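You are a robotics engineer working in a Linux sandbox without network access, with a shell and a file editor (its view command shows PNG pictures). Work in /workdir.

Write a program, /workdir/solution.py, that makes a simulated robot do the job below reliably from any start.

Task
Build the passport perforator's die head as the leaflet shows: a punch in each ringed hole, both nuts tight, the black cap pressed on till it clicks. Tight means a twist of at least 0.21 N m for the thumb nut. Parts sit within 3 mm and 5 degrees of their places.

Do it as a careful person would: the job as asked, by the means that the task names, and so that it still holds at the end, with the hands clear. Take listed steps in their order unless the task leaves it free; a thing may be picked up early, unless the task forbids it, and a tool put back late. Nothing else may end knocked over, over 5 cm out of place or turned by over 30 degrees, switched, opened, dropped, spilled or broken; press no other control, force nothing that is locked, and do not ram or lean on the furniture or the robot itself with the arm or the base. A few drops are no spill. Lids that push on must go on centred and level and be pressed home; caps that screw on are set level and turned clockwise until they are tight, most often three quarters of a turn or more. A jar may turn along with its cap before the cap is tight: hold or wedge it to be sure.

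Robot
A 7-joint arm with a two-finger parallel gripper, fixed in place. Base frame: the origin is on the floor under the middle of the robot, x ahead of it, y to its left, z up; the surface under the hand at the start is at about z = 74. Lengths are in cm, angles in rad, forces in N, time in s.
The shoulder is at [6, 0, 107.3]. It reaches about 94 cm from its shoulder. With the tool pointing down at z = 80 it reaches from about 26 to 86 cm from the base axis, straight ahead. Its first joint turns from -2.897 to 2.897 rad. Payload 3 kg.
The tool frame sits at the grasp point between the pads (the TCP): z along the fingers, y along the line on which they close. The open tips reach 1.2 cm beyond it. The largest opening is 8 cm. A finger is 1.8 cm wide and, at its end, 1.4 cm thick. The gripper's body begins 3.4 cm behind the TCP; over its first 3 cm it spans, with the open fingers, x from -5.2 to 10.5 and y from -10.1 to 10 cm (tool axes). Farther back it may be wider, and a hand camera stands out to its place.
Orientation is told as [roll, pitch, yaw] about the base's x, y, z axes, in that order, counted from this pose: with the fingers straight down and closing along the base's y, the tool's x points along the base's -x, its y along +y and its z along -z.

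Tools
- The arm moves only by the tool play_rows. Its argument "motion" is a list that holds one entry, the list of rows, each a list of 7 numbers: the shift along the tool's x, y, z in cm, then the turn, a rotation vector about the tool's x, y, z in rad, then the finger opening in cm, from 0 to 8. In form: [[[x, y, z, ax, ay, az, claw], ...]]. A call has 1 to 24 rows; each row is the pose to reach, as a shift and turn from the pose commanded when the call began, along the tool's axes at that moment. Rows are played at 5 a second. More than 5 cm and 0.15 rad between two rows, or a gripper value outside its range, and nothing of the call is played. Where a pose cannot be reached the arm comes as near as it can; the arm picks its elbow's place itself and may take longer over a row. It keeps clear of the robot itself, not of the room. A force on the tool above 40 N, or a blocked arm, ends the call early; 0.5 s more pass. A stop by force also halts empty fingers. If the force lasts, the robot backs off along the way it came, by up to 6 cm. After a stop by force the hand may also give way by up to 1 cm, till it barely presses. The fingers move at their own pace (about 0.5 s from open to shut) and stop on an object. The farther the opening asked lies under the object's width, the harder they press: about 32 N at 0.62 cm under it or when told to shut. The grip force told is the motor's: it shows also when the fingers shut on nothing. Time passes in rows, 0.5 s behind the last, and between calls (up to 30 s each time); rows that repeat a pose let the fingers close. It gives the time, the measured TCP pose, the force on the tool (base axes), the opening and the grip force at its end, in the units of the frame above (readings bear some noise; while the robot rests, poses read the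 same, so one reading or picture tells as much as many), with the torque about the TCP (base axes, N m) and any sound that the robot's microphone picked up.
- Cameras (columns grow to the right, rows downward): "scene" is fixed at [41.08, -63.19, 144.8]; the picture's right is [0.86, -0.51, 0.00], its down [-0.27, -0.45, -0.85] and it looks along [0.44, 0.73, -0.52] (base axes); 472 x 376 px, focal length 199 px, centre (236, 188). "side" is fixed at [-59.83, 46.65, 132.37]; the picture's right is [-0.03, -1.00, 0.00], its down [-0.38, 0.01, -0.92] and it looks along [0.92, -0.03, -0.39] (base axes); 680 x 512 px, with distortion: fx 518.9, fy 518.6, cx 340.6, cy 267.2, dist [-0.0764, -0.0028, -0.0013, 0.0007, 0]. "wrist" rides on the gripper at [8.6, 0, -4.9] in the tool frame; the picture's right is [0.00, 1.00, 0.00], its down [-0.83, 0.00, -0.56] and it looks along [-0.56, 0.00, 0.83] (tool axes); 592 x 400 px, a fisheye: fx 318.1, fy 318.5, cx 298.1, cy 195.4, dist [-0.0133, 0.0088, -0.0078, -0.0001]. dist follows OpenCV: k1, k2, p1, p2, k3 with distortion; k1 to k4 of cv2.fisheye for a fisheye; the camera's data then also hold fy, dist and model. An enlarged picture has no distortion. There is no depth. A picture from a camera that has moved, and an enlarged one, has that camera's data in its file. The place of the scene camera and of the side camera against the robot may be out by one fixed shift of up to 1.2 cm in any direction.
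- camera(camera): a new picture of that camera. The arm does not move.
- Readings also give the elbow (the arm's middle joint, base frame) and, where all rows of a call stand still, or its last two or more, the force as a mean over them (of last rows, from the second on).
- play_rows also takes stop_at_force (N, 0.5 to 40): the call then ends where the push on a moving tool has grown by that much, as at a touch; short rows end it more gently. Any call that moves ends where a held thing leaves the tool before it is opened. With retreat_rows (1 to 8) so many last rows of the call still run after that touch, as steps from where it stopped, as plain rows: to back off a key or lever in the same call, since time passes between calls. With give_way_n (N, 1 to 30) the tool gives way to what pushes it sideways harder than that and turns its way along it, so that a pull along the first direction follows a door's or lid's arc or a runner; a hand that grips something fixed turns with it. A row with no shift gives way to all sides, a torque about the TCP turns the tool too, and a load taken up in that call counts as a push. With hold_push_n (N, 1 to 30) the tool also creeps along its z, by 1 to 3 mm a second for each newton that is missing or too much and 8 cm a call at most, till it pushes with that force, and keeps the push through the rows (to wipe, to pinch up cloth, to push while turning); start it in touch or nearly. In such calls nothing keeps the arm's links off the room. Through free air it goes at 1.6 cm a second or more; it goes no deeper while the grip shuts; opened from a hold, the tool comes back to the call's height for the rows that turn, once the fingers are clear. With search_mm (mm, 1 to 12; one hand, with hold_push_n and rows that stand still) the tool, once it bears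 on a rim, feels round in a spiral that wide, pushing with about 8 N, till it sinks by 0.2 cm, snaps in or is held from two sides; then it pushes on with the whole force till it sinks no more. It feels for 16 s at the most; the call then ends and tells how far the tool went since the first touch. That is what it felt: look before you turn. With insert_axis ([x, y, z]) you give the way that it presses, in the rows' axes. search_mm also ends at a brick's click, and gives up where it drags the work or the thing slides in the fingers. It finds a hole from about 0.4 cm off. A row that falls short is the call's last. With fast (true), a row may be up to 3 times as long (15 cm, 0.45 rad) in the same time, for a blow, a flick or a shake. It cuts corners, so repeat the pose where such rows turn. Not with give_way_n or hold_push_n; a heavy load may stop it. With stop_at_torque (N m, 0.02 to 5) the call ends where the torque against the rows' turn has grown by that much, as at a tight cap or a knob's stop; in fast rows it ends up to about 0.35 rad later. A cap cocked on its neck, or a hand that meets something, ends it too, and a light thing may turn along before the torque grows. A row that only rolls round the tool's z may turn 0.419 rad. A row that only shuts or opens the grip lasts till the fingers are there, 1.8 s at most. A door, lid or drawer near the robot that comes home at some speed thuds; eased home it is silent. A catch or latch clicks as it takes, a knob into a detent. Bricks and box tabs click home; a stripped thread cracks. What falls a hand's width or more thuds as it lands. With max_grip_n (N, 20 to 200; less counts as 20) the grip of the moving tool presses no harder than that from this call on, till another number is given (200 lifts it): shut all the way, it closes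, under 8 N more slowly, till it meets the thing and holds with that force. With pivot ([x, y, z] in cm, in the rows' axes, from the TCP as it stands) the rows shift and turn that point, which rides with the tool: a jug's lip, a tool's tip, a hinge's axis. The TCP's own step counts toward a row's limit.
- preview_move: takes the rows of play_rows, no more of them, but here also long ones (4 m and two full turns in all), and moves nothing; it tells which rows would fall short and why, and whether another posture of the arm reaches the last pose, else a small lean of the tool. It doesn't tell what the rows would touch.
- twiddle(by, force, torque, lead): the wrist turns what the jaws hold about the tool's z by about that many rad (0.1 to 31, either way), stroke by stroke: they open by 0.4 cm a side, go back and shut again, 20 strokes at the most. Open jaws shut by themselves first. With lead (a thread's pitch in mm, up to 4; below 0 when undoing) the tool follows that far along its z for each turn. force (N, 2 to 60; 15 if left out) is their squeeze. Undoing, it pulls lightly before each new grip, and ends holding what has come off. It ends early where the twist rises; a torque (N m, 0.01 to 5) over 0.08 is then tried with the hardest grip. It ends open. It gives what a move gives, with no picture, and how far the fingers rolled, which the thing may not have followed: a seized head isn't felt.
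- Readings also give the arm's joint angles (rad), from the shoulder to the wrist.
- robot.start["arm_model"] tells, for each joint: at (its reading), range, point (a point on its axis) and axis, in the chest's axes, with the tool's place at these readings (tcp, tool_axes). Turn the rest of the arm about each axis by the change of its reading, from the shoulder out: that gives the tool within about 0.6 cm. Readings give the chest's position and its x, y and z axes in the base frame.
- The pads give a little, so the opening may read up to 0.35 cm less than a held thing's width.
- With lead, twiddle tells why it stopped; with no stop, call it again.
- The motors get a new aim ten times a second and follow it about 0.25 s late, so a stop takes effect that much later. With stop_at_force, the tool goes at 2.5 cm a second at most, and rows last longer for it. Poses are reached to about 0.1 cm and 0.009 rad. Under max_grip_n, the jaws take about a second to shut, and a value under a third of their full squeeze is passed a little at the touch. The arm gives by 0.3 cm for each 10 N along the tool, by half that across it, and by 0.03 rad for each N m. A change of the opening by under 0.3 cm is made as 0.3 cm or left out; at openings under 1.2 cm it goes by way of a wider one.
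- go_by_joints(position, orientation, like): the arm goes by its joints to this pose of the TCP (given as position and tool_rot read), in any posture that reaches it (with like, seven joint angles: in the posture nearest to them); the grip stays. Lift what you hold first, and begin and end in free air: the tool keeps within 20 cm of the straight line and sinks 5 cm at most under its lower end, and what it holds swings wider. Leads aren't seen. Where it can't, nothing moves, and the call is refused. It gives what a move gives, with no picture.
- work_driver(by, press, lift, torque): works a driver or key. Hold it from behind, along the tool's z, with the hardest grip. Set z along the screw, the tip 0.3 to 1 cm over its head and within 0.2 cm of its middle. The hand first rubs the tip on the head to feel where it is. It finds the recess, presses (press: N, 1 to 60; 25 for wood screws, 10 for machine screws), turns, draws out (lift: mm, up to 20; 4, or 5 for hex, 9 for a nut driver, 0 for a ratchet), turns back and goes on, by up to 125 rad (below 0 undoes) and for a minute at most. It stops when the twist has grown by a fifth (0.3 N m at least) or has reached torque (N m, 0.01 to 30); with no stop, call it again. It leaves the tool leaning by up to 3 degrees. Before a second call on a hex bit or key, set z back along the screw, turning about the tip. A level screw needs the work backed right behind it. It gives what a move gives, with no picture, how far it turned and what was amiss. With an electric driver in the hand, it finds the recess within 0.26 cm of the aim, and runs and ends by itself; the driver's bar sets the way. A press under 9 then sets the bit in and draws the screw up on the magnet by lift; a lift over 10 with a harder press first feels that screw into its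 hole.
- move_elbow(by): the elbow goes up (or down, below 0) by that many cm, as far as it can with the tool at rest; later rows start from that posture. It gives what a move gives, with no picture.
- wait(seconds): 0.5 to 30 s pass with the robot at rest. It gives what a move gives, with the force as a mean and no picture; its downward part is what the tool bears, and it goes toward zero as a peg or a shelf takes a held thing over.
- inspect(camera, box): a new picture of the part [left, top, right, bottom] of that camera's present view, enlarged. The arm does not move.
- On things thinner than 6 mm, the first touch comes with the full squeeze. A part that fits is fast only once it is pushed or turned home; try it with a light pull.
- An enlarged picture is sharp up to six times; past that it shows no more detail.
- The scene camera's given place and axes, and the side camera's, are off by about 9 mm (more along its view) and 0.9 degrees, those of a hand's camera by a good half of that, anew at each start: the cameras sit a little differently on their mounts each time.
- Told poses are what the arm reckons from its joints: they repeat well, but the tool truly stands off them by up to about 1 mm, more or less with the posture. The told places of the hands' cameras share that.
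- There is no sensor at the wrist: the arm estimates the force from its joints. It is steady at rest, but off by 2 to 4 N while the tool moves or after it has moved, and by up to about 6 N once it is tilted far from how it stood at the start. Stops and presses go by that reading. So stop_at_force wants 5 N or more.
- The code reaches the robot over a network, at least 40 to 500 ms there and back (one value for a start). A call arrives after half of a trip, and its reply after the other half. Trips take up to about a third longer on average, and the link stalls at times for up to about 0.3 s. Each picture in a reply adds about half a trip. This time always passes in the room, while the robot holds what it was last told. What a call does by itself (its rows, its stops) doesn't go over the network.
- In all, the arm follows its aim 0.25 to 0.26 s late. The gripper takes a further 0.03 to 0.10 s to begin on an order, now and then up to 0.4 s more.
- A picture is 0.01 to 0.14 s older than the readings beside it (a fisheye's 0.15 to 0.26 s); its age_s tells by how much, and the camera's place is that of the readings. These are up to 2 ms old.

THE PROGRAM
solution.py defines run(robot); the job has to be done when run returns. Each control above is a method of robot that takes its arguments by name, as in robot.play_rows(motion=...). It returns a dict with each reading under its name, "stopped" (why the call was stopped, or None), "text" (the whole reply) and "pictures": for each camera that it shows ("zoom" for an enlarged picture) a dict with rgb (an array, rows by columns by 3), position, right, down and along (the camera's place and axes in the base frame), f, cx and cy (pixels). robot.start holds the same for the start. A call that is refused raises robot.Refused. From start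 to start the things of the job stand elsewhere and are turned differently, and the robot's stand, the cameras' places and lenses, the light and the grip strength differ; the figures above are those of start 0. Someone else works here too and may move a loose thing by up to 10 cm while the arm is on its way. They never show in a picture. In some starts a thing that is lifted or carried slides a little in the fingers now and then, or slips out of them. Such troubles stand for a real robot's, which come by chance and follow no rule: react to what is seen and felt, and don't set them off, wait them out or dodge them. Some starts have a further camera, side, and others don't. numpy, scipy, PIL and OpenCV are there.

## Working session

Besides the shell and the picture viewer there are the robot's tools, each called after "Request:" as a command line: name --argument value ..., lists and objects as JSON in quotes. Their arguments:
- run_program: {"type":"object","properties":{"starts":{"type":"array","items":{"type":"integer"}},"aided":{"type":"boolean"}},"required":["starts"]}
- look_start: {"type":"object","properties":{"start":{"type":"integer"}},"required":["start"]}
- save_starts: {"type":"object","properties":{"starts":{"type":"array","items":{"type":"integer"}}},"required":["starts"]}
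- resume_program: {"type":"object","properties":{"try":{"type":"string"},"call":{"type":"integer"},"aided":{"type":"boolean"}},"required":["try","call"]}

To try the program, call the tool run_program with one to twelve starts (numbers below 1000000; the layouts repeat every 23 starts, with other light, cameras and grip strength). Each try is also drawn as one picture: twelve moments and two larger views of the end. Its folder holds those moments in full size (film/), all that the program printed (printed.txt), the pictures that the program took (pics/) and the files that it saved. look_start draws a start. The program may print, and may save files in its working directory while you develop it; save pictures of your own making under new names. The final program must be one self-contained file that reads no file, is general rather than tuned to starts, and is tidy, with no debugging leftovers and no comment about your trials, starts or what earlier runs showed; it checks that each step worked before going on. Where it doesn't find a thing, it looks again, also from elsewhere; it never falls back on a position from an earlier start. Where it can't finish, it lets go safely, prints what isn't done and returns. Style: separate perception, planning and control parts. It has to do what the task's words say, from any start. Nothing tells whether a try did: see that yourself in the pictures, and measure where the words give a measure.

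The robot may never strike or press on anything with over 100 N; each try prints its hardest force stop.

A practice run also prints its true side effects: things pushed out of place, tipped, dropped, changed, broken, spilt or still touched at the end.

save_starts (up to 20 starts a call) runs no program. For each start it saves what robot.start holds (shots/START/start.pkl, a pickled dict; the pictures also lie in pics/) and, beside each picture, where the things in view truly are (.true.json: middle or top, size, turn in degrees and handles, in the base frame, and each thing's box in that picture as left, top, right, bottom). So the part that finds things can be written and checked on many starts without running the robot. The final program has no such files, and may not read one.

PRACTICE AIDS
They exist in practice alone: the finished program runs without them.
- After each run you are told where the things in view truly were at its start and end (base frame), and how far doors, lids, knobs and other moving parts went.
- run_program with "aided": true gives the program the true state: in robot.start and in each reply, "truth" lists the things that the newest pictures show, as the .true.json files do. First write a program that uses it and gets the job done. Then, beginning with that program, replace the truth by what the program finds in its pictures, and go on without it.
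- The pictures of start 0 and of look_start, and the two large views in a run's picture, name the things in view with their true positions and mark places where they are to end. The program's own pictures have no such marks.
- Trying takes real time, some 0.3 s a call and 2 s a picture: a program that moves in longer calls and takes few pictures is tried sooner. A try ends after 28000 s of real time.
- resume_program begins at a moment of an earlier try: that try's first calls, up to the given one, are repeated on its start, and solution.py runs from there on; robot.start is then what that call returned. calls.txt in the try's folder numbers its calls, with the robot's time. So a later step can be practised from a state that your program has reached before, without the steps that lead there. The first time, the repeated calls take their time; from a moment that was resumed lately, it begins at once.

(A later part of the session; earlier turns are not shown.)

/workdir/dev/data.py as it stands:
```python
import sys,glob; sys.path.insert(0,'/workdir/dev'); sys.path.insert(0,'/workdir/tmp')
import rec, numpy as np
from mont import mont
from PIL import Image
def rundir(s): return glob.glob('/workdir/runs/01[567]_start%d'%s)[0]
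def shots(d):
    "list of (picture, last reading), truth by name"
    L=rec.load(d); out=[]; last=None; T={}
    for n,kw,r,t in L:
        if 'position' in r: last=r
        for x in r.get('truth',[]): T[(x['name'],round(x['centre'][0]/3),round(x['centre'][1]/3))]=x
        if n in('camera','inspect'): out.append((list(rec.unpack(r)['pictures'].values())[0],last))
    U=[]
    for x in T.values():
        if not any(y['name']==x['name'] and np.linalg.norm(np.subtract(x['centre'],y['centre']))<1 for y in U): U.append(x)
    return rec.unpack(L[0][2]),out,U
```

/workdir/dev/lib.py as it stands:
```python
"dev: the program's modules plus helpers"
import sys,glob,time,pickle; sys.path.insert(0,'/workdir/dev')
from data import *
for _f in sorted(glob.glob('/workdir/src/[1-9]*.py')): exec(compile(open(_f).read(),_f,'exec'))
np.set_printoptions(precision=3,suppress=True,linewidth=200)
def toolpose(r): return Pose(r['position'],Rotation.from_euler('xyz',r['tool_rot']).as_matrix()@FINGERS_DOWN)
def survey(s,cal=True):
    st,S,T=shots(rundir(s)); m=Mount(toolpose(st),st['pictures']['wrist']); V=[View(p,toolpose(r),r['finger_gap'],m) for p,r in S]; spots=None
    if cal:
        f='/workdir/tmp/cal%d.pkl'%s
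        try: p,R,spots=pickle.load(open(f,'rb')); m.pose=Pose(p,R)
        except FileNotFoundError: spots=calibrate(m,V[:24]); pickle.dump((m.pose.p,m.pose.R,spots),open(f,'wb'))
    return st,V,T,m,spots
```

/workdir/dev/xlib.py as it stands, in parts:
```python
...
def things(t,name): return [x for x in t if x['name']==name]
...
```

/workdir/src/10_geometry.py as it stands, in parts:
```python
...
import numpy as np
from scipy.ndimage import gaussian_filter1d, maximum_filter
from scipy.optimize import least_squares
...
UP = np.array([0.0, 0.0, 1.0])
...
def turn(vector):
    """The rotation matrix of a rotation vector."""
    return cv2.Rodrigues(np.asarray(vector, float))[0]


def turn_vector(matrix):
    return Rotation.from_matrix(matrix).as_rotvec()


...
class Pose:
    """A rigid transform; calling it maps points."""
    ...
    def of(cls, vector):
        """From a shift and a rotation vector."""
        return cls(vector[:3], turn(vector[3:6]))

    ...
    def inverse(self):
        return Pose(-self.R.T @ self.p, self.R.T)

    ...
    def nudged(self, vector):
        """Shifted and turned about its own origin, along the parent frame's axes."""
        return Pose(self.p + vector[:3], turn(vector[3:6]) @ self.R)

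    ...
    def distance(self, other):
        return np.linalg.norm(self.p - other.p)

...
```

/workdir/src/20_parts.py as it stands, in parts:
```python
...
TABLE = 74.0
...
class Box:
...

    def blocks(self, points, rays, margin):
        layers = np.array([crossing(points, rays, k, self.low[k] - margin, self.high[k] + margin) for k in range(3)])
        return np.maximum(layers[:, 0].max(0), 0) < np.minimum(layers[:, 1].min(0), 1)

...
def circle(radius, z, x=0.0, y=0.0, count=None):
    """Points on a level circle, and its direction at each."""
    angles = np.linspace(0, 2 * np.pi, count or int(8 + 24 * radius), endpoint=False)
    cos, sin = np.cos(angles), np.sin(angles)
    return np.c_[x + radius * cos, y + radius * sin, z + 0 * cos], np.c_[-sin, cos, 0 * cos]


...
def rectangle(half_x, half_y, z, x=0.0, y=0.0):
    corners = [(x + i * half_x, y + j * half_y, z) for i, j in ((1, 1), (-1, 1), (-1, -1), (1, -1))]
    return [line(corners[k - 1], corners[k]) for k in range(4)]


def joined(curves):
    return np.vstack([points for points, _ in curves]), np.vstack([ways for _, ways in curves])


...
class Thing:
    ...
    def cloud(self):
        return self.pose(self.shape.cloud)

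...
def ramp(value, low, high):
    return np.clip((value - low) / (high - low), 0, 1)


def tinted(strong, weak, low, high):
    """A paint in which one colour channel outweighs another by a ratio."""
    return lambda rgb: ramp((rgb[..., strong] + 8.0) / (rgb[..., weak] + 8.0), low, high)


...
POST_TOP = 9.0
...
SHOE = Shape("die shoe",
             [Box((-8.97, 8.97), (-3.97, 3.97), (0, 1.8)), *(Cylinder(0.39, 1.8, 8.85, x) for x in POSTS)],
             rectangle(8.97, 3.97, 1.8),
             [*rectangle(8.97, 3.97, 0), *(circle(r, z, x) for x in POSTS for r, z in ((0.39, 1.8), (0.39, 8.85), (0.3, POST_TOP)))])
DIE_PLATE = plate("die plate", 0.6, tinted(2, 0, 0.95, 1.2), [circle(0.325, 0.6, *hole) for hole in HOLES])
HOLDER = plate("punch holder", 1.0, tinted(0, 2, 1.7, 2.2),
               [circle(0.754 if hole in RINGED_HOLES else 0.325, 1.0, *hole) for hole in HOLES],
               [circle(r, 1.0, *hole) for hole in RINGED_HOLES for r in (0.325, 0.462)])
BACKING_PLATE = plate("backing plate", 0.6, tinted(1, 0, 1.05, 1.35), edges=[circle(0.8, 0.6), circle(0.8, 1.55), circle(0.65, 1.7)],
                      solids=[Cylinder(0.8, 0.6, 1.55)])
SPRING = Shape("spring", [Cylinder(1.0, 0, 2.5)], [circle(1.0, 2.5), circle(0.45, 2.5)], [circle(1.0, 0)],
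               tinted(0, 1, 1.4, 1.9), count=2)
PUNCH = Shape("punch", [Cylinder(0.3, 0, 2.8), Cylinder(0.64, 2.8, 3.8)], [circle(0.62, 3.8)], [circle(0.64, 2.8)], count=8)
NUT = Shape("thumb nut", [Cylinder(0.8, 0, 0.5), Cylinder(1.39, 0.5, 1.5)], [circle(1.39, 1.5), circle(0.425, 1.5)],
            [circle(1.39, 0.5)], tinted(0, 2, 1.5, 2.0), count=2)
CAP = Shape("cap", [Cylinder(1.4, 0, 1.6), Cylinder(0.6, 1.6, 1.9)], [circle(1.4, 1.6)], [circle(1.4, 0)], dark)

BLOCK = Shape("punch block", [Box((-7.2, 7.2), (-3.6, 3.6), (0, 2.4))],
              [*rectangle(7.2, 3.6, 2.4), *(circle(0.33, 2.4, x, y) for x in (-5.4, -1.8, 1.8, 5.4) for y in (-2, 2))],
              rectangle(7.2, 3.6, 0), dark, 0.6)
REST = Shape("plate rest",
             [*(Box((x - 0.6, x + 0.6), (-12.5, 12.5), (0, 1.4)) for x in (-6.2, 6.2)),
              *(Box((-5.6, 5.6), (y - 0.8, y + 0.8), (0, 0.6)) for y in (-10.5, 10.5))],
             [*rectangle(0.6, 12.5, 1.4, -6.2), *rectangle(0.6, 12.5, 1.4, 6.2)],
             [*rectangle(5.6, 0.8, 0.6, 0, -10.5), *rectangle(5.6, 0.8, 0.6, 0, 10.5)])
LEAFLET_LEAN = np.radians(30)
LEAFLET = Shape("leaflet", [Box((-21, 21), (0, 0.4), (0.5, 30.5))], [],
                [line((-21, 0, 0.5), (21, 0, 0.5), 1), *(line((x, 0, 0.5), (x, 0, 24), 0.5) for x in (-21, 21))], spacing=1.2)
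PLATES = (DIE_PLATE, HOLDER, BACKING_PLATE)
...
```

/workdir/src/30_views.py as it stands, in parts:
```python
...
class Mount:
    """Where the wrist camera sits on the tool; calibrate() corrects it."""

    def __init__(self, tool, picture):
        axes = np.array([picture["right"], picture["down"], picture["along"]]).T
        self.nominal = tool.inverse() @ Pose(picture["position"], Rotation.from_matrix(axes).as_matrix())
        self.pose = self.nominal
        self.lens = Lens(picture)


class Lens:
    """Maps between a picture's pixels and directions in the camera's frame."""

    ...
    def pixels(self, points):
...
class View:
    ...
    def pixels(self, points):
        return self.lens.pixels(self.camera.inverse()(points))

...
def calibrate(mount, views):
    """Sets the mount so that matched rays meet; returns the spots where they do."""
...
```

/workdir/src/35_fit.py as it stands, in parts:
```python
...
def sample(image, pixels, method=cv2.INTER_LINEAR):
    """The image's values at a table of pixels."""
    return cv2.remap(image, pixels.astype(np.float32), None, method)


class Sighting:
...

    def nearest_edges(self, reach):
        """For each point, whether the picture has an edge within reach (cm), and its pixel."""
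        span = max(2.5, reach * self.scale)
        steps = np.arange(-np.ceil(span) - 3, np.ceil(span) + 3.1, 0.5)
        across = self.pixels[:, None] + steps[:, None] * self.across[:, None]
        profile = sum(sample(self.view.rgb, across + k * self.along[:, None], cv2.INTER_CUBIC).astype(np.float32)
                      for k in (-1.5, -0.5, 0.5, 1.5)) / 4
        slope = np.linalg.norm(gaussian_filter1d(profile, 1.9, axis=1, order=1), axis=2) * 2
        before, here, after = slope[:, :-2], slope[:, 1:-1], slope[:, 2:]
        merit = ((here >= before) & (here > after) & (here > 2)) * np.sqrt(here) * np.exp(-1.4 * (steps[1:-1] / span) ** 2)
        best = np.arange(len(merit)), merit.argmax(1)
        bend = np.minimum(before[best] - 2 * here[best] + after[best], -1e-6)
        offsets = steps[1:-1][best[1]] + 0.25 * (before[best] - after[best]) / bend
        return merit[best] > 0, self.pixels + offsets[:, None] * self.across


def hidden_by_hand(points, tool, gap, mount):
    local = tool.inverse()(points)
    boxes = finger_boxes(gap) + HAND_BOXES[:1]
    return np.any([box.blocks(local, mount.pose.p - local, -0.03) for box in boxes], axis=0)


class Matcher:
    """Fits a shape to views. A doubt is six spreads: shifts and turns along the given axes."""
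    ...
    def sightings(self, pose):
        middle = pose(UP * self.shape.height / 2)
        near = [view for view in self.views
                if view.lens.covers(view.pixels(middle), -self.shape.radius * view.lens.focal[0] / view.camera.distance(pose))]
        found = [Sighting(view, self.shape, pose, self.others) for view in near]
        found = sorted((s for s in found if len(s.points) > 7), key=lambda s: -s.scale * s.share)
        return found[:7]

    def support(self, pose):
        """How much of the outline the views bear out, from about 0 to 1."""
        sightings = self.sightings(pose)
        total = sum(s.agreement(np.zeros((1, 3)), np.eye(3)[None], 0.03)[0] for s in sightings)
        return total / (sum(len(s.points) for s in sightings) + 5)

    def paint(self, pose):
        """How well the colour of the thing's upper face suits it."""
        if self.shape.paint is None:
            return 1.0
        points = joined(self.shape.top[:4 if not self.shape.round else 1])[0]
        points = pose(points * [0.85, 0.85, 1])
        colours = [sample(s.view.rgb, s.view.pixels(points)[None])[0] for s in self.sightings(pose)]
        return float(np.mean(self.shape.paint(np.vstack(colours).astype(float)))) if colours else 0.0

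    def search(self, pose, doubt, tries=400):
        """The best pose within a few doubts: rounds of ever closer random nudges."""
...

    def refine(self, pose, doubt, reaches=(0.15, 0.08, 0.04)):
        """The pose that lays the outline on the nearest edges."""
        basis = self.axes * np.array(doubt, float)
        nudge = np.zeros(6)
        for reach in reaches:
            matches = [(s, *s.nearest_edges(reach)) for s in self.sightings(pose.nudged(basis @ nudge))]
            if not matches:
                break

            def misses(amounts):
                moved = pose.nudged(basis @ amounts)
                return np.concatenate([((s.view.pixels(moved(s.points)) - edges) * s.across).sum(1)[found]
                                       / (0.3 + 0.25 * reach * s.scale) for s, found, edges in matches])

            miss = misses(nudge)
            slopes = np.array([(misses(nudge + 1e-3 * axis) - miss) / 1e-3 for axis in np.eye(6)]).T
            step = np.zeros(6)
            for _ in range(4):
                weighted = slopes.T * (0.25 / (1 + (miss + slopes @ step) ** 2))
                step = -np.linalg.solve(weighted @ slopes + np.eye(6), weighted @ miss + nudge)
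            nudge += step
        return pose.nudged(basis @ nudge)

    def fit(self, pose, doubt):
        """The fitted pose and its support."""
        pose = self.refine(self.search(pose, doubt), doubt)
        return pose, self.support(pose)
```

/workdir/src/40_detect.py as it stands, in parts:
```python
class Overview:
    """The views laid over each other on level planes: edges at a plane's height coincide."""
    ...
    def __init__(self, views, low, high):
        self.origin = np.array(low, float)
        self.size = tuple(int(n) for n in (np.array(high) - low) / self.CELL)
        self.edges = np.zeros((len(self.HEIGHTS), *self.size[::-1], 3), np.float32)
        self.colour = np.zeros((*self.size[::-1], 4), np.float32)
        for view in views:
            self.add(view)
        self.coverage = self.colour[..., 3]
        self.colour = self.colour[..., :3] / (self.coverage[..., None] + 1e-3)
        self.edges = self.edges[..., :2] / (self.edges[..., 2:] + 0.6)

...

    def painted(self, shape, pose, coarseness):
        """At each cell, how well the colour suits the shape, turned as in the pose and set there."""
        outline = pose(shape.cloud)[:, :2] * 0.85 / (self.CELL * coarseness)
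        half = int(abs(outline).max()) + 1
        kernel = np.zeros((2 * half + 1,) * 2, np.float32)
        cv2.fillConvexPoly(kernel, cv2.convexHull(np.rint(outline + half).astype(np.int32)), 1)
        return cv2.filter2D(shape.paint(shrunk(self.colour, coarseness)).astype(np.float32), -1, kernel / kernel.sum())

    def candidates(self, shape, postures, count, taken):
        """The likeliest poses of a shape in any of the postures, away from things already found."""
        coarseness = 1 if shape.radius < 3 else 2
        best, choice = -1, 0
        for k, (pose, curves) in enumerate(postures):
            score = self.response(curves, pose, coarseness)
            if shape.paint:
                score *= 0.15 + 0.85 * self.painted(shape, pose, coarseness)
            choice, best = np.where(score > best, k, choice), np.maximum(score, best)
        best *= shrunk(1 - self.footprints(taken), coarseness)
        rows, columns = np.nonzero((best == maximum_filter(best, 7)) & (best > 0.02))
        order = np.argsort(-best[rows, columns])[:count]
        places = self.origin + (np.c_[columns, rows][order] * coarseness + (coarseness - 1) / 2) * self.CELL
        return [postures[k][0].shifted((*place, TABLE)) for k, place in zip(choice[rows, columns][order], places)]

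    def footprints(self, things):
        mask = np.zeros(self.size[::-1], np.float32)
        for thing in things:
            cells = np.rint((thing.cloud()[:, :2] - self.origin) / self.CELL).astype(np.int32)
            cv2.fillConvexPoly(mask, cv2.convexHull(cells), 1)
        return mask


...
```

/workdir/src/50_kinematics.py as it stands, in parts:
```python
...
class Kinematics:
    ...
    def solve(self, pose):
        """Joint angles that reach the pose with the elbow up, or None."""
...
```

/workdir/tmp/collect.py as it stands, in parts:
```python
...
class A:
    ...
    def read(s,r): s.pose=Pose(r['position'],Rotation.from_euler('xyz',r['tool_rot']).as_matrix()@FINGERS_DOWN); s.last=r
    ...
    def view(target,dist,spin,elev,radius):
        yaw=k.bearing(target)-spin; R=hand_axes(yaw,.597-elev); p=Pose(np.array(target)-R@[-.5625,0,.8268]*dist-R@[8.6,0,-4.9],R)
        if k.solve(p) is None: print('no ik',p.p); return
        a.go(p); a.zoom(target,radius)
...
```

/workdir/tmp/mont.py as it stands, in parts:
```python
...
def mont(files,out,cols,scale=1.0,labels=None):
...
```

View /workdir/tmp/a.png

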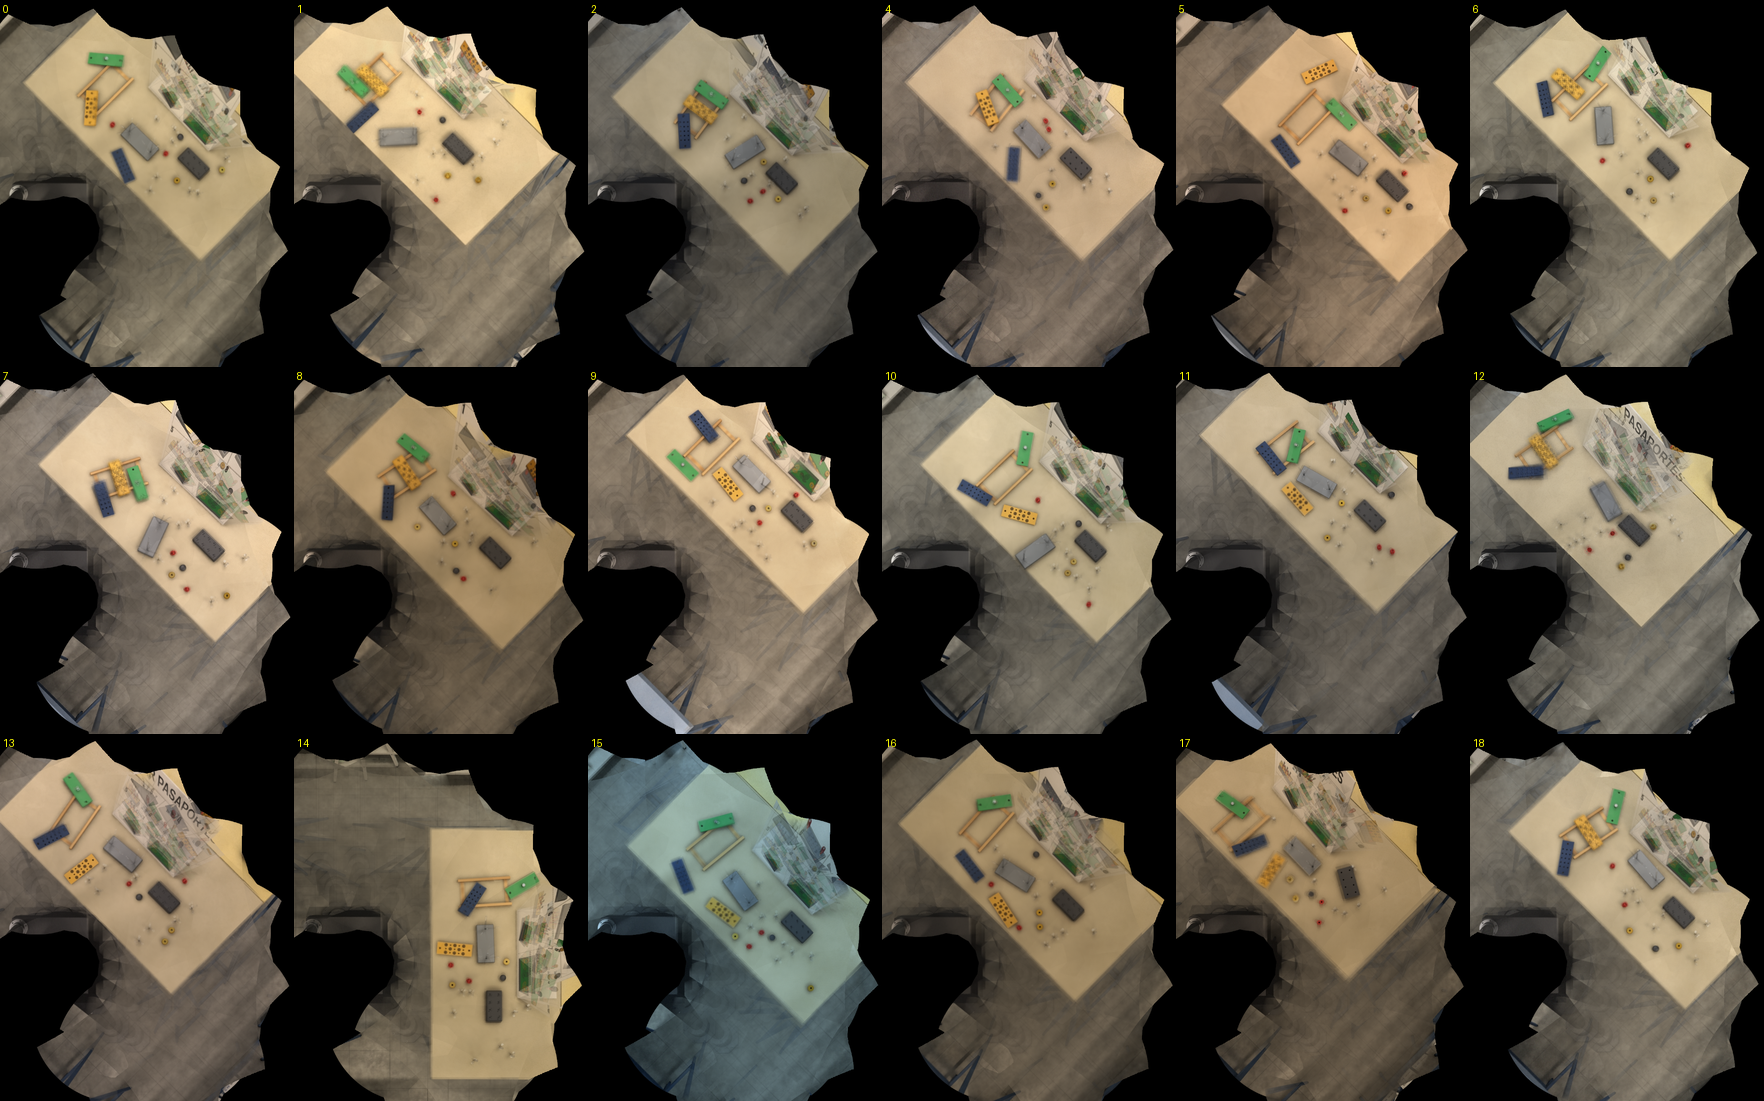

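```bash
cd /workdir; python - <<'EOF'
import re
s=open('src/35_fit.py').read()
a=s.index('    def nearest_edges'); b=s.index('def hidden_by_hand')
s=s[:b].rstrip('\n')+'''

    def equations(self, reach):
        """A row for each edge found: how its miss grows with nudges of the thing and the mount, and the miss."""
        found, edges = self.nearest_edges(reach)
        camera = self.view.camera
        local = camera.inverse()(self.pose(self.points))
        moved = np.array([self.view.lens.pixels(local + 1e-3 * axis) for axis in np.eye(3)])
        pull = ((moved - self.pixels) * self.across).sum(2).T / 1e-3
        push = pull @ camera.R.T
        misses = ((self.pixels - edges) * self.across).sum(1)
        rows = np.c_[push, np.cross(self.points @ self.pose.R.T, push), -pull, np.cross(pull, local), misses]
        return rows[found] / (0.3 + 0.25 * reach * self.scale)


def robust_step(slopes, misses, start):
    """The step that shrinks most misses and keeps start + step small; also the rows' weights."""
    step = np.zeros(len(start))
    for _ in range(4):
        weights = 0.25 / (1 + (misses + slopes @ step) ** 2)
        weighted = slopes.T * weights
        step = -np.linalg.solve(weighted @ slopes + np.eye(len(start)), weighted @ misses + start)
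    return step


'''+s[b:]
s=s.replace('keeps start + step small; also the rows\' weights.','keeps start + step small.')
a=s.index('    def refine'); b=s.index('    def fit(')
s=s[:a]+'''    def equations(self, pose, reach):
        return np.vstack([np.zeros((0, 13))] + [s.equations(reach) for s in self.sightings(pose)])

    def refine(self, pose, doubt, reaches=(0.15, 0.08, 0.04), start=None):
        """The pose that lays the outline on the nearest edges; the doubt counts from the given pose."""
        basis = self.axes * np.array(doubt, float)
        nudge = np.zeros(6)
        if start is not None:
            nudge = np.linalg.pinv(basis) @ np.r_[start.p - pose.p, turn_vector(start.R @ pose.R.T)]
        for reach in reaches:
            rows = self.equations(pose.nudged(basis @ nudge), reach)
            nudge += robust_step(rows[:, :6] @ basis, rows[:, 12], nudge)
        return pose.nudged(basis @ nudge)

    def fit(self, pose, doubt):
        """The fitted pose and its support."""
        pose = self.refine(pose, doubt, start=self.search(pose, doubt))
        return pose, self.support(pose)


def adjust(mount, views, things, doubt):
    """Corrects the mount and the places of things that stand on the table, all at once."""
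    level = np.array([0.3, 0.3, 0, 0, 0, 0.03])
    for reach in (0.25, 0.15, 0.1, 0.06):
        blocks = [Matcher(thing.shape, views, [t for t in things if t is not thing]).equations(thing.pose, reach)
                  for thing in things]
        rows = np.vstack(blocks)
        slopes = np.c_[rows[:, 6:12] * doubt, block_diag(*(block[:, :6] * level for block in blocks))]
        steps = robust_step(slopes, rows[:, 12], np.zeros(slopes.shape[1])).reshape(-1, 6)
        mount.pose = mount.pose @ Pose.of(steps[0] * doubt)
        for thing, step in zip(things, steps[1:]):
            thing.pose = thing.pose.nudged(step * level)
'''
s=s.replace("return float(np.mean(self.shape.paint(np.vstack(colours).astype(float)))) if colours else 0.0","return float(np.mean(self.shape.paint(np.vstack(colours) * self.views[0].mount.balance))) if colours else 0.0")
open('src/35_fit.py','w').write(s)
s=open('src/10_geometry.py').read()
s=s.replace("from scipy.ndimage","from scipy.linalg import block_diag\nfrom scipy.ndimage")
open('src/10_geometry.py','w').write(s)
s=open('src/30_views.py').read()
s=s.replace('''        self.lens = Lens(picture)


class Lens''','''        self.lens = Lens(picture)
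        self.balance = np.ones(3, np.float32)


class Lens''').replace('"""Where the wrist camera sits on the tool; calibrate() corrects it."""','"""Where the wrist camera sits on the tool, and the factors that take out its colour cast."""')
open('src/30_views.py','w').write(s)
s=open('src/40_detect.py').read()
s=s.replace('''        self.colour = self.colour[..., :3] / (self.coverage[..., None] + 1e-3)
''','''        self.colour = self.colour[..., :3] / (self.coverage[..., None] + 1e-3) * views[0].mount.balance
''')
s=s.replace('''    def footprints(''','''    def table_colour(self):
        """The colour of the table top, which is the large bright area."""
        colours = self.colour[self.coverage > 0.5]
        brightness = colours.sum(1)
        return np.median(colours[brightness > np.percentile(brightness, 70)], axis=0)

    def footprints(''')
open('src/40_detect.py','w').write(s)
EOF
cat > tmp/t7.py <<'EOF'
import sys; sys.path.insert(0,'/workdir/dev')
from lib import *
# colours of the parts relative to the table
NAME={'die shoe':SHOE,'die plate':DIE_PLATE,'punch holder':HOLDER,'backing plate':BACKING_PLATE,'die punch':PUNCH,'urethane spring':SPRING,'thumb nut':NUT,'strike cap':CAP,'punch block':BLOCK,'die plate rest':REST}
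for s in range(0,23):
    st,V,T,m,spots=survey(s); O=Overview(V[:24],(-25,-65),(115,110)); tc=O.table_colour(); bal=np.array([200,175,135])/tc
    out=[]
    for n in('die plate','punch holder','backing plate','urethane spring','thumb nut','strike cap','punch block','die shoe'):
        x=[x for x in T if x['name']==n][:1]
        if not x: out.append('-'*11); continue
        x=x[0]; sh=NAME[n]; p=Pose.level(*x['centre'][:2],x['centre'][2]-(4.5 if sh is SHOE else sh.height/2),np.radians(x['yaw']))
        pts=p(joined(sh.top[:4 if not sh.round else 1])[0]*[.8,.8,1]); c=np.vstack([sample(k.view.rgb,k.view.pixels(pts)[None])[0] for k in Matcher(sh,V[:24]).sightings(p)])
        out.append('%3d %3d %3d'%tuple(np.median(c,0)*bal))
    print('%2d'%s,tc.astype(int),*out,sep=' | ')
EOF
python tmp/t7.py
```

```text
 0 | [193 172 131] |  55  62  80 | 217 158  59 |  83 153  83 | 197  80  63 | 135 101  59 | ----------- | ----------- | 116 109 101
 1 | [230 201 153] |  54  59  74 | 207 156  59 |  73 144  77 | 148  50  39 | 140  99  32 | ----------- | ----------- | 115 109 101
 2 | [164 150 124] |  53  60  76 | 218 157  60 |  75 152  78 | 175  68  54 | 151 110  35 | ----------- | ----------- | 114 109 101
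 3 | [177 160 131] |  59  66  81 | 220 161  62 |  87 159  90 | 180  64  51 | 209 155  47 |  67  61  55 |  67  63  60 | 126 117 105
 4 | [202 174 139] |  57  62  74 | 216 160  63 |  81 156  82 | 192  95  79 | 167 131  61 |  75  68  62 |  83  78  72 | 118 112 104
 5 | [212 174 130] |  51  58  73 | 199 148  56 |  84 151  82 | 185  69  54 | 139  97  27 |  72  65  56 |  75  69  63 | 122 115 106
 6 | [207 187 148] |  51  58  74 | 214 160  61 |  82 147  82 | 195  72  60 | 135  96  30 | ----------- | ----------- | 116 112 105
 7 | [223 197 160] |  52  59  73 | 209 158  64 |  80 147  80 | 184  70  57 | 142 100  30 |  70  64  58 | ----------- | 117 111 101
 8 | [166 140 102] |  55  61  79 | 212 154  58 |  83 159  87 | 196  89  68 | 188 139  50 | ----------- | ----------- | 125 119 110
 9 | [220 191 148] |  48  53  67 | 208 157  59 |  77 148  79 | 181  75  59 | 184 139  48 | ----------- | ----------- | 127 122 115
10 | [191 175 143] |  63  72  91 | 219 159  59 |  85 154  86 | 179  66  54 | 135  96  37 |  70  65  57 | ----------- | 108 104  96
11 | [180 162 132] |  60  67  85 | 216 157  61 |  86 159  88 | 184  73  59 | 198 149  60 |  72  66  60 | ----------- | 131 126 119
12 | [191 177 147] |  48  55  66 | 207 150  56 |  68 136  74 | 139  44  33 | 113  82  26 | ----------- | ----------- | 112 108 102
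13 | [185 160 128] |  55  62  76 | 213 154  57 |  79 155  83 | 187  69  56 | 141  99  30 | ----------- | ----------- | 128 122 114
14 | [181 158 117] |  51  60  76 | 217 157  58 |  80 151  84 | 182  69  54 | 153 110  34 | ----------- | ----------- | 120 114 107
15 | [135 156 146] |  57  68  85 | 204 147  59 |  90 158  95 | 192  81  67 | 176 133  48 | ----------- | ----------- | 114 111 105
16 | [160 138 100] |  57  63  81 | 213 154  58 |  88 155  91 | 192  77  61 | 185 134  46 |  79  72  64 | ----------- | 119 114 109
17 | [165 139 101] |  64  69  86 | 212 158  65 |  88 162  90 | 188 111  85 | 196 160  77 | ----------- | ----------- | 134 125 117
18 | [194 175 140] |  57  65  83 | 209 151  56 |  83 150  88 | 194  76  63 | 198 148  49 | ----------- | ----------- | 129 123 118
19 | [166 140 110] |  54  61  76 | 218 158  59 |  86 156  90 | 195  79  64 | 128  90  30 |  78  69  63 |  74  68  65 | 120 114 109
20 | [159 152 121] |  50  58  73 | 215 157  60 |  78 145  79 | 189  74  60 | 186 132  49 | ----------- | ----------- | 118 112 105
21 | [190 170 136] |  49  56  71 | 206 151  61 |  82 149  81 | 200  77  63 | 195 146  59 | ----------- | ----------- | 120 114 106
22 | [184 164 126] |  49  56  73 | 205 149  59 |  73 137  77 | 178  74  59 | 123  96  57 |  83  76  70 |  73  69  65 | 111 106 102
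```

```bash
cd /workdir; python - <<'EOF'
s=open('src/20_parts.py').read()
a=s.index('def tinted'); b=s.index('POSTS = ')
s=s[:a]+'''def painted(*colour):
    """Tells how well colours match this one, in light or in shade."""
    def match(rgb):
        ratios = np.log((rgb + 8.0) / (np.array(colour) + 8.0))
        return ramp(np.ptp(ratios, axis=-1), 0.6, 0.3) * ramp(abs(ratios.mean(-1)), 0.8, 0.45)
    return match


TABLE_COLOUR = (200, 175, 135)
'''+s[b:]
s=s.replace('tinted(2, 0, 0.95, 1.2)','painted(54, 61, 77)').replace('tinted(0, 2, 1.7, 2.2)','painted(212, 156, 60)').replace('tinted(1, 0, 1.05, 1.35)','painted(82, 152, 83)')
s=s.replace('tinted(0, 1, 1.4, 1.9)','painted(186, 72, 58)').replace('tinted(0, 2, 1.5, 2.0)','painted(165, 120, 42)').replace('[circle(1.4, 0)], dark)','[circle(1.4, 0)], painted(73, 66, 60))').replace('rectangle(7.2, 3.6, 0), dark, 0.6)','rectangle(7.2, 3.6, 0), painted(74, 68, 64), 0.6)')
s=s.replace("(0.3, POST_TOP)))])","(0.3, POST_TOP)))],\n             painted(119, 113, 105))")
open('src/20_parts.py','w').write(s)
s=open('src/40_detect.py').read()
s=s.replace("def painted(self","def paint(self").replace("self.painted(","self.paint(")
open('src/40_detect.py','w').write(s)
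EOF
cat > tmp/t8.py <<'EOF'
import sys; sys.path.insert(0,'/workdir/dev')
from lib import *
ims=[]
for s,i in((1,17),(12,19),(14,21),(5,20),(9,19),(17,19)):
    st,V,T,m,spots=survey(s); ims.append(Image.fromarray(V[i].rgb))
mont(ims,'tmp/a.png',3,1.0)
EOF
python tmp/t8.py
```

```text
(no output)
```

View /workdir/tmp/a.png

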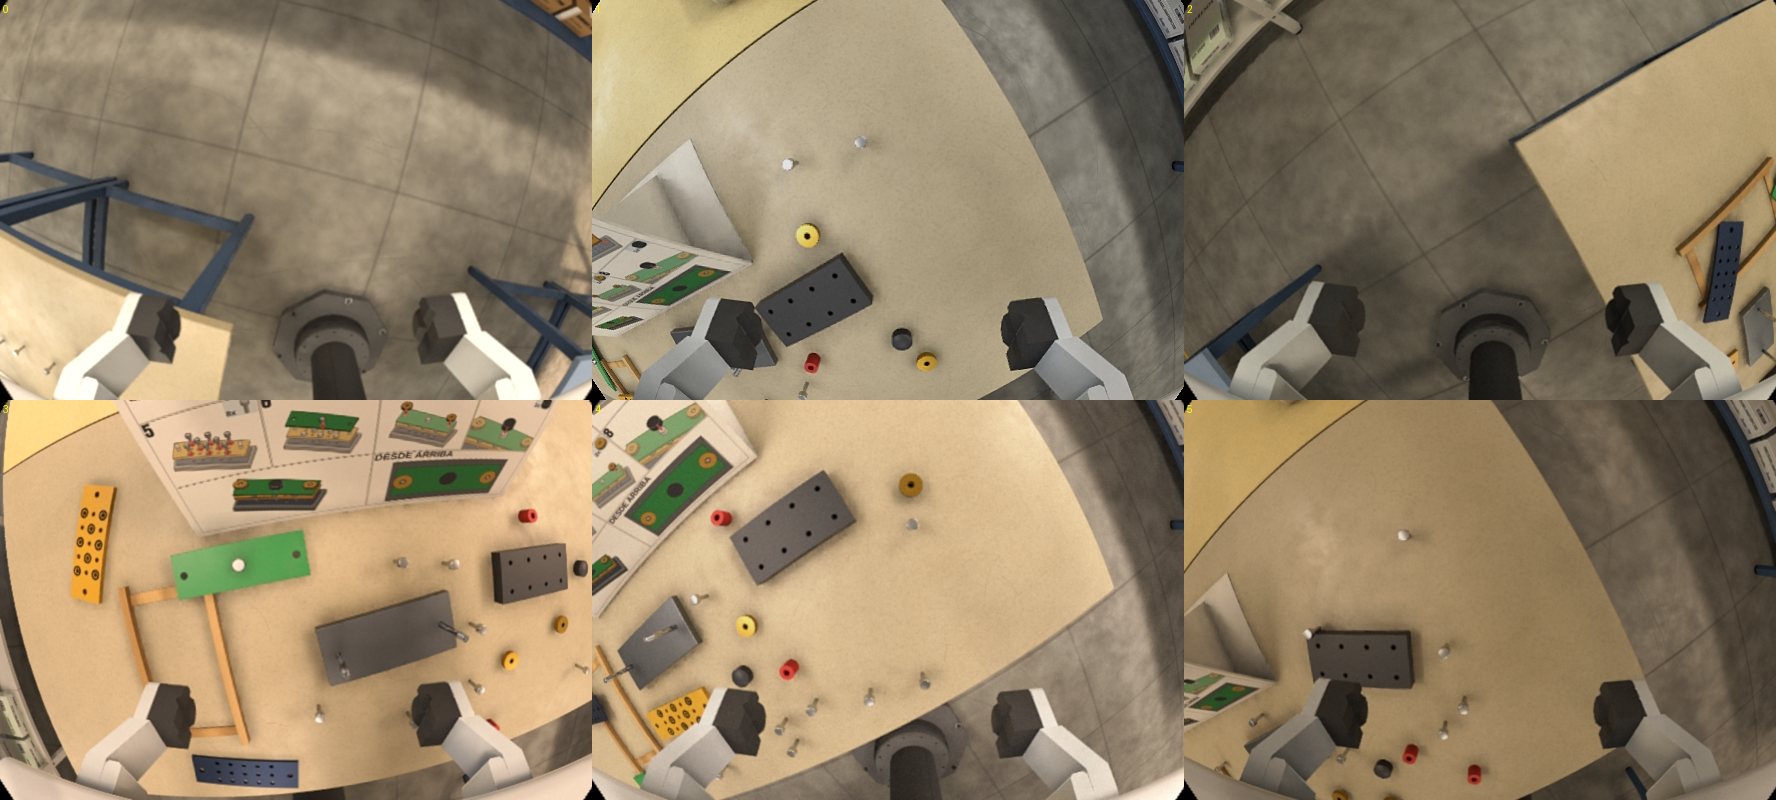

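```bash
cd /workdir; cat > src/45_scene.py <<'EOF'
def find_leaflet(spots, views):
    """The leaflet, from the spots of its print, which lie in one leaning plane; or None."""
    spots = spots[(spots[:, 2] > TABLE + 2) & (spots[:, 2] < TABLE + 27) & (np.hypot(*spots[:, :2].T) < 135)]
    setback = (spots[:, 2] - TABLE) * np.tan(LEAFLET_LEAN)
    on_face, facing = np.zeros(len(spots), bool), 0.0
    for yaw in np.arange(0, 2 * np.pi, 0.01):
        depths = spots @ turn(yaw * UP)[:, 1] - setback
        close = abs(depths[:, None] - depths[::3]) < 0.5
        if close.size and close.sum(0).max() > on_face.sum():
            on_face, facing = close[:, close.sum(0).argmax()], yaw
    if on_face.sum() < 15:
        return None
    axes = turn(facing * UP)
    along, depths, _ = (spots[on_face] @ axes).T
    origin = axes @ (np.mean(np.percentile(along, (2, 98))), np.median(depths - setback[on_face]), TABLE)
    rough = Pose(origin, axes @ turn((-LEAFLET_LEAN, 0, 0)))
    return Thing(LEAFLET, Matcher(LEAFLET, views, axes=axes).fit(rough, (2.0, 0.3, 0, 0, 0, 0.015))[0])


def postures(shape):
    """The ways a shape may lie about, each with the edges that then show from above."""
    if shape.round:
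        return [(Pose(), shape.top)]
    heights = (0, 0.8, 1.4) if shape in PLATES else (0,)
    return [(Pose.level(0, 0, z, yaw), shape.top) for yaw in np.arange(0, np.pi, np.pi / 45) for z in heights]


def rough_doubt(shape):
    if shape.round:
        return 0.15, 0.15, 0.03, 0, 0, 0
    return (0.4, 0.4, 0.5, 0.12, 0.12, 0.05) if shape in PLATES else (0.3, 0.3, 0.03, 0, 0, 0.03)


def overlap(thing, other):
    """Whether two things would have to share their space."""
    points = other.pose.inverse()(thing.cloud())
    inside = np.any([solid.distance(points) < 0.15 for solid in other.shape.solids], axis=0)
    return inside.mean() > 0.2 or np.linalg.norm(thing.middle - other.middle) < 0.9


def find(shape, count, overview, views, known):
    """Up to so many things of a shape that the views bear out, besides the known things."""
    matcher = Matcher(shape, views, known)
    rated = []
    for rough in overview.candidates(shape, postures(shape), count + 3, [t for t in known if t.shape is not REST]):
        pose, support = matcher.fit(rough, rough_doubt(shape))
        rated.append((support * (0.3 + 0.7 * matcher.paint(pose)), Thing(shape, pose)))
    found = []
    for rating, thing in sorted(rated, key=lambda pair: -pair[0]):
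        thing.rating = rating
        if rating > 0.27 and len(found) < count and not any(overlap(thing, other) for other in known + found):
            found.append(thing)
    return found
EOF
python - <<'EOF'
s=open('/workdir/src/20_parts.py').read()
s=s.replace('''    def blocks(self, points, rays, margin):
        layers''','''    def distance(self, points):
        return np.linalg.norm(np.maximum(np.maximum(self.low - points, points - self.high), 0), axis=-1)

    def blocks(self, points, rays, margin):
        layers''')
s=s.replace('''    def blocks(self, points, rays, margin):
        enter, leave''','''    def distance(self, points):
        outward = np.linalg.norm(points[..., :2] - self.centre, axis=-1) - self.radius
        upward = np.maximum(self.bottom - points[..., 2], points[..., 2] - self.top)
        return np.hypot(np.maximum(outward, 0), np.maximum(upward, 0))

    def blocks(self, points, rays, margin):
        enter, leave''')
open('/workdir/src/20_parts.py','w').write(s)
EOF
cat >> dev/lib.py <<'EOF'
NAME={'die shoe':SHOE,'die plate':DIE_PLATE,'punch holder':HOLDER,'backing plate':BACKING_PLATE,'die punch':PUNCH,'urethane spring':SPRING,'thumb nut':NUT,'strike cap':CAP,'punch block':BLOCK,'die plate rest':REST}
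def err(t,T):
    mid=t.pose(UP*(4.5 if t.shape is SHOE else t.shape.height/2)); c=[mid-x['centre'] for x in T if NAME.get(x['name']) is t.shape]
    return min(c,key=np.linalg.norm) if c else None
def dump_things(L): return [(t.shape.name,t.pose.p,t.pose.R) for t in L]
def load_things(L):
    S={s.name:s for s in list(NAME.values())+[LEAFLET]}; return [Thing(S[n],Pose(p,R)) for n,p,R in L]
EOF
cat > tmp/t9.py <<'EOF'
import sys; sys.path.insert(0,'/workdir/dev')
from lib import *
for s in map(int,sys.argv[1:]):
    st,V,T,m,spots=survey(s); W=V[:24]; t0=time.time(); box=(-25,-65),(115,110)
    m.balance=np.float32(TABLE_COLOUR/Overview(W[::2],*box).table_colour()); O=Overview(W,*box)
    L=find_leaflet(spots,W); K=[L] if L else []; p0=m.pose.p.copy()
    for sh in(SHOE,BLOCK,SPRING,NUT,CAP,HOLDER,BACKING_PLATE,DIE_PLATE,PUNCH,REST):
        K+=find(sh,sh.count,O,W,K)
        if sh is CAP: adjust(m,W,K[1:],np.array([.1,.1,.1,.003,.003,.003]))
    E=np.array([e for t in K if t.shape.round and (e:=err(t,T)) is not None])
    print('==',s,len(K),'%.0fs'%(time.time()-t0),'dm',m.pose.p-p0,'err',E.mean(0),E.std(0),'L',L.pose(np.array([0,0,0]))[:2]+9.85*turn(L.pose.yaw*UP)[:2,1],round(np.degrees(L.pose.yaw)),[x['centre'][:2] for x in T if x['name']=='leaflet'])
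    print('  ',*['%s%d%s'%(t.shape.name.split()[-1][:2],t.rating*100,'' if (e:=err(t,T)) is None or np.linalg.norm(e)<.2 else '(%.1f)'%np.linalg.norm(e)) for t in K[1:]],flush=True)
    pickle.dump((dump_things(K),m.pose.p,m.pose.R,m.balance),open('tmp/scene%d.pkl'%s,'wb'))
EOF
export OMP_NUM_THREADS=1 OPENBLAS_NUM_THREADS=1; (python tmp/t9.py $(seq 0 11) > tmp/o1 2>&1 &  python tmp/t9.py $(seq 12 22) > tmp/o2 2>&1; wait); cat tmp/o1 tmp/o2
```

```text
== 0 20 36s dm [0.056 0.003 0.021] err [-0.025  0.027 -0.03 ] [0.034 0.047 0.024] L [66.967 59.872] -47 []
   sh58 bl79 sp71 sp70 nu67 nu41 ca74 ho55 pl59(0.2) pl69 pu55 pu53 pu51 pu50 pu49 pu48 pu47 pu45 re67
== 1 14 34s dm [-0.286 -0.046  0.666] err [0.072 0.009 0.052] [0.033 0.049 0.024] L [47.146 74.541] -44 []
   sh37(0.2) bl30 sp38 sp37 nu39 nu36 ca46 ho54(0.3) pl69(0.2) pl72(0.2) pu54 pu54 pu50
== 2 20 37s dm [-0.035  0.09  -0.025] err [ 0.024  0.019 -0.022] [0.042 0.03  0.023] L [64.03  57.391] -45 []
   sh56 bl80 sp77 sp75 nu69 nu63 ca81 ho55 pl68 pl72 pu53 pu52 pu51 pu50 pu47 pu46 pu46 pu46 re33
== 3 20 37s dm [-0.031  0.086  0.129] err [ 0.    -0.035  0.123] [0.042 0.037 0.077] L [63.628 63.87 ] -46 [[63.5, 63.8]]
   sh52(0.2) bl81(0.2) sp78(0.2) sp75(0.2) nu67(0.3) nu60(0.2) ca75(0.2) ho54(0.2) pl65 pl73(0.2) pu57 pu54 pu53 pu52 pu51 pu51 pu49 pu44 re72(0.2)
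== 4 18 38s dm [-0.087  0.053 -0.519] err [ 0.072  0.031 -0.052] [0.046 0.04  0.032] L [64.848 64.71 ] -45 [[64.3, 64.3]]
   sh51(0.4) bl81(0.6) sp30 sp30 nu31 nu30 ca51 ho51(0.3) pl66(0.4) pl61(0.3) pu50 pu47 pu46 pu44 pu44 pu43 pu36
== 5 19 37s dm [-0.069  0.113  0.013] err [0.032 0.004 0.093] [0.037 0.041 0.066] L [74.842 53.876] -45 [[74.9, 53.7]]
   sh57 bl72(0.2) sp69 sp54 nu59(0.2) nu51 ca71(0.2) ho46 pl65 pl54 pu51 pu48 pu48 pu47 pu46 pu45 pu45 re72
== 6 20 35s dm [-0.047  0.022  0.006] err [-0.139 -0.062  0.087] [0.035 0.039 0.057] L [62.154 66.048] -46 []
   sh59(0.2) bl86 sp86(0.2) sp76(0.2) nu67(0.3) nu63(0.2) ca83 ho54 pl63(0.2) pl72 pu56 pu56 pu55 pu55 pu55(0.2) pu54 pu53 pu52 re61
== 7 19 37s dm [0.001 0.087 0.09 ] err [-0.094  0.019  0.08 ] [0.025 0.032 0.055] L [72.633 56.214] -43 []
   sh57 bl86 sp83(0.2) sp81 nu63 nu62 ca84 ho50(0.2) pl72 pl72 pu59 pu57 pu57 pu54 pu54 pu54 pu53 pu53
== 8 20 38s dm [-0.001  0.093 -0.074] err [ 0.017 -0.016 -0.051] [0.029 0.026 0.021] L [70.085 50.782] -43 []
   sh55 bl78 sp72 sp66 nu59 nu55 ca80 ho56 pl63(0.3) pl65 pu54 pu53 pu52 pu51 pu49 pu46 pu45 pu45 re42
== 9 19 37s dm [0.004 0.009 0.016] err [ 0.085 -0.119  0.023] [0.043 0.053 0.031] L [74.594 67.651] -44 []
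   sh56(0.2) bl79 sp80 sp67(0.3) nu53 ca82 ho51 pl73 pl57(0.3) pu58 pu57(0.2) pu55 pu55 pu54 pu51 pu50 pu50(0.2) re70
== 10 20 38s dm [ 0.151 -0.013  0.105] err [-0.015 -0.236  0.062] [0.056 0.046 0.054] L [71.392 56.902] -45 []
   sh50 bl81 sp76(0.2) sp74(0.3) nu67(0.3) nu59(0.3) ca80(0.3) ho52(0.2) pl71(0.3) pl72(0.2) pu57(0.2) pu56 pu54(0.3) pu54(0.2) pu54 pu52(0.2) pu47(0.3) pu44(0.2) re69
== 11 20 35s dm [ 0.004  0.163 -0.108] err [ 0.023  0.029 -0.088] [0.039 0.038 0.035] L [64.209 71.376] -45 []
   sh56(0.2) bl86 sp71 sp70 nu66 nu65 ca73 ho52(0.2) pl68(0.3) pl69(0.2) pu58 pu52 pu51 pu48 pu46 pu46 pu46 pu38 re55
== 12 12 35s dm [-0.043 -0.241  0.086] err [-0.047 -0.029  0.044] [0.019 0.053 0.015] L [49.168 62.642] -49 []
   sh35 bl32 sp37 sp31 nu30 nu27 ca42 ho43(0.9) pl51(0.7) pl61(0.9) pu28
== 13 20 36s dm [-0.033  0.014  0.002] err [0.016 0.03  0.063] [0.033 0.033 0.049] L [49.792 63.372] -46 []
   sh58 bl86 sp76 sp72 nu67 nu64 ca80 ho56 pl62 pl71 pu52 pu52 pu52 pu51 pu49 pu48 pu48 pu47 re74
== 14 20 37s dm [-0.121  0.118 -0.115] err [ 0.078  0.087 -0.054] [0.046 0.044 0.02 ] L [90.957  5.117] -90 []
   sh56 bl81 sp76 sp75 nu62 nu58 ca79 ho53 pl65(0.4) pl64(0.2) pu54 pu53 pu53 pu51 pu49 pu49 pu45 pu43 re65
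== 15 20 38s dm [-0.128  0.091 -0.203] err [ 0.075  0.054 -0.093] [0.047 0.03  0.039] L [74.485 45.836] -47 []
   sh55(0.3) bl81 sp62 sp60 nu57(0.3) nu49 ca70 ho47(0.3) pl65(0.3) pl67(0.3) pu47 pu46 pu45 pu45 pu43 pu41 pu39 pu35 re71
== 16 20 40s dm [-0.026  0.041 -0.121] err [-0.009  0.017 -0.058] [0.028 0.032 0.024] L [60.64  60.758] -45 []
   sh53 bl81 sp74 sp71 nu71 nu68 ca76 ho56 pl67(0.2) pl66 pu49 pu47 pu46 pu45 pu45 pu45 pu45 pu45 re67
/workdir/tmp/t9.py:11: RuntimeWarning: Mean of empty slice.
  print('==',s,len(K),'%.0fs'%(time.time()-t0),'dm',m.pose.p-p0,'err',E.mean(0),E.std(0),'L',L.pose(np.array([0,0,0]))[:2]+9.85*turn(L.pose.yaw*UP)[:2,1],round(np.degrees(L.pose.yaw)),[x['centre'][:2] for x in T if x['name']=='leaflet'])
numpy/_core/_methods.py:144: RuntimeWarning: invalid value encountered in scalar divide
  ret = ret.dtype.type(ret / rcount)
numpy/_core/_methods.py:222: RuntimeWarning: Degrees of freedom <= 0 for slice
  ret = _var(a, axis=axis, dtype=dtype, out=out, ddof=ddof,
numpy/_core/_methods.py:180: RuntimeWarning: invalid value encountered in divide
  arrmean = um.true_divide(arrmean, div, out=arrmean,
numpy/_core/_methods.py:214: RuntimeWarning: invalid value encountered in scalar divide
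  ret = ret.dtype.type(ret / rcount)
== 17 6 36s dm [ 0.459 -0.105 -0.421] err nan nan L [42.223 75.599] -50 []
   sh28(0.2) ho50(0.5) pl57(0.6) pl69(0.3) re63
== 18 20 37s dm [ 0.036 -0.022  0.001] err [ 0.021 -0.06   0.023] [0.038 0.051 0.029] L [72.775 55.493] -43 []
   sh54 bl82 sp79 sp78 nu71 nu64 ca80 ho54 pl69 pl74 pu53 pu53 pu50 pu50 pu49 pu49 pu46 pu43 re50
== 19 20 37s dm [ 0.005  0.034 -0.044] err [ 0.008 -0.008 -0.018] [0.034 0.034 0.02 ] L [68.722 59.704] -43 [[68.7, 59.7]]
   sh54 bl79 sp75 sp68 nu68 nu66 ca72 ho55 pl61 pl65 pu54 pu49 pu49 pu48 pu47 pu46 pu42 pu37 re33(4.5)
== 20 20 38s dm [-0.02   0.058 -0.07 ] err [ 0.085 -0.063 -0.076] [0.034 0.031 0.02 ] L [63.578 57.627] -46 []
   sh54(0.2) bl80 sp75 sp73 nu74 nu54 ca80 ho56 pl75(0.2) pl66(0.2) pu51 pu50 pu50 pu49 pu45 pu45 pu44 pu44 re67
== 21 20 38s dm [ 0.016  0.163 -0.078] err [-0.066  0.037 -0.056] [0.032 0.036 0.018] L [61.51  57.987] -40 []
   sh57 bl79 sp76 sp76 nu55 nu40 ca75 ho52 pl68(0.2) pl69 pu53 pu52 pu52 pu51 pu50 pu49 pu48 pu47 re49
== 22 17 36s dm [ 0.039  0.083 -0.222] err [ 0.045  0.159 -0.089] [0.027 0.033 0.011] L [71.308 50.254] -45 [[71.3, 50.1]]
   sh47(0.3) bl80(0.5) sp52 sp48(0.2) nu38 ca57 ho54(0.3) pl67(0.5) pl72(0.3) pu54(0.2) pu49(0.2) pu47 pu44(0.2) pu42 pu41 pu40
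```

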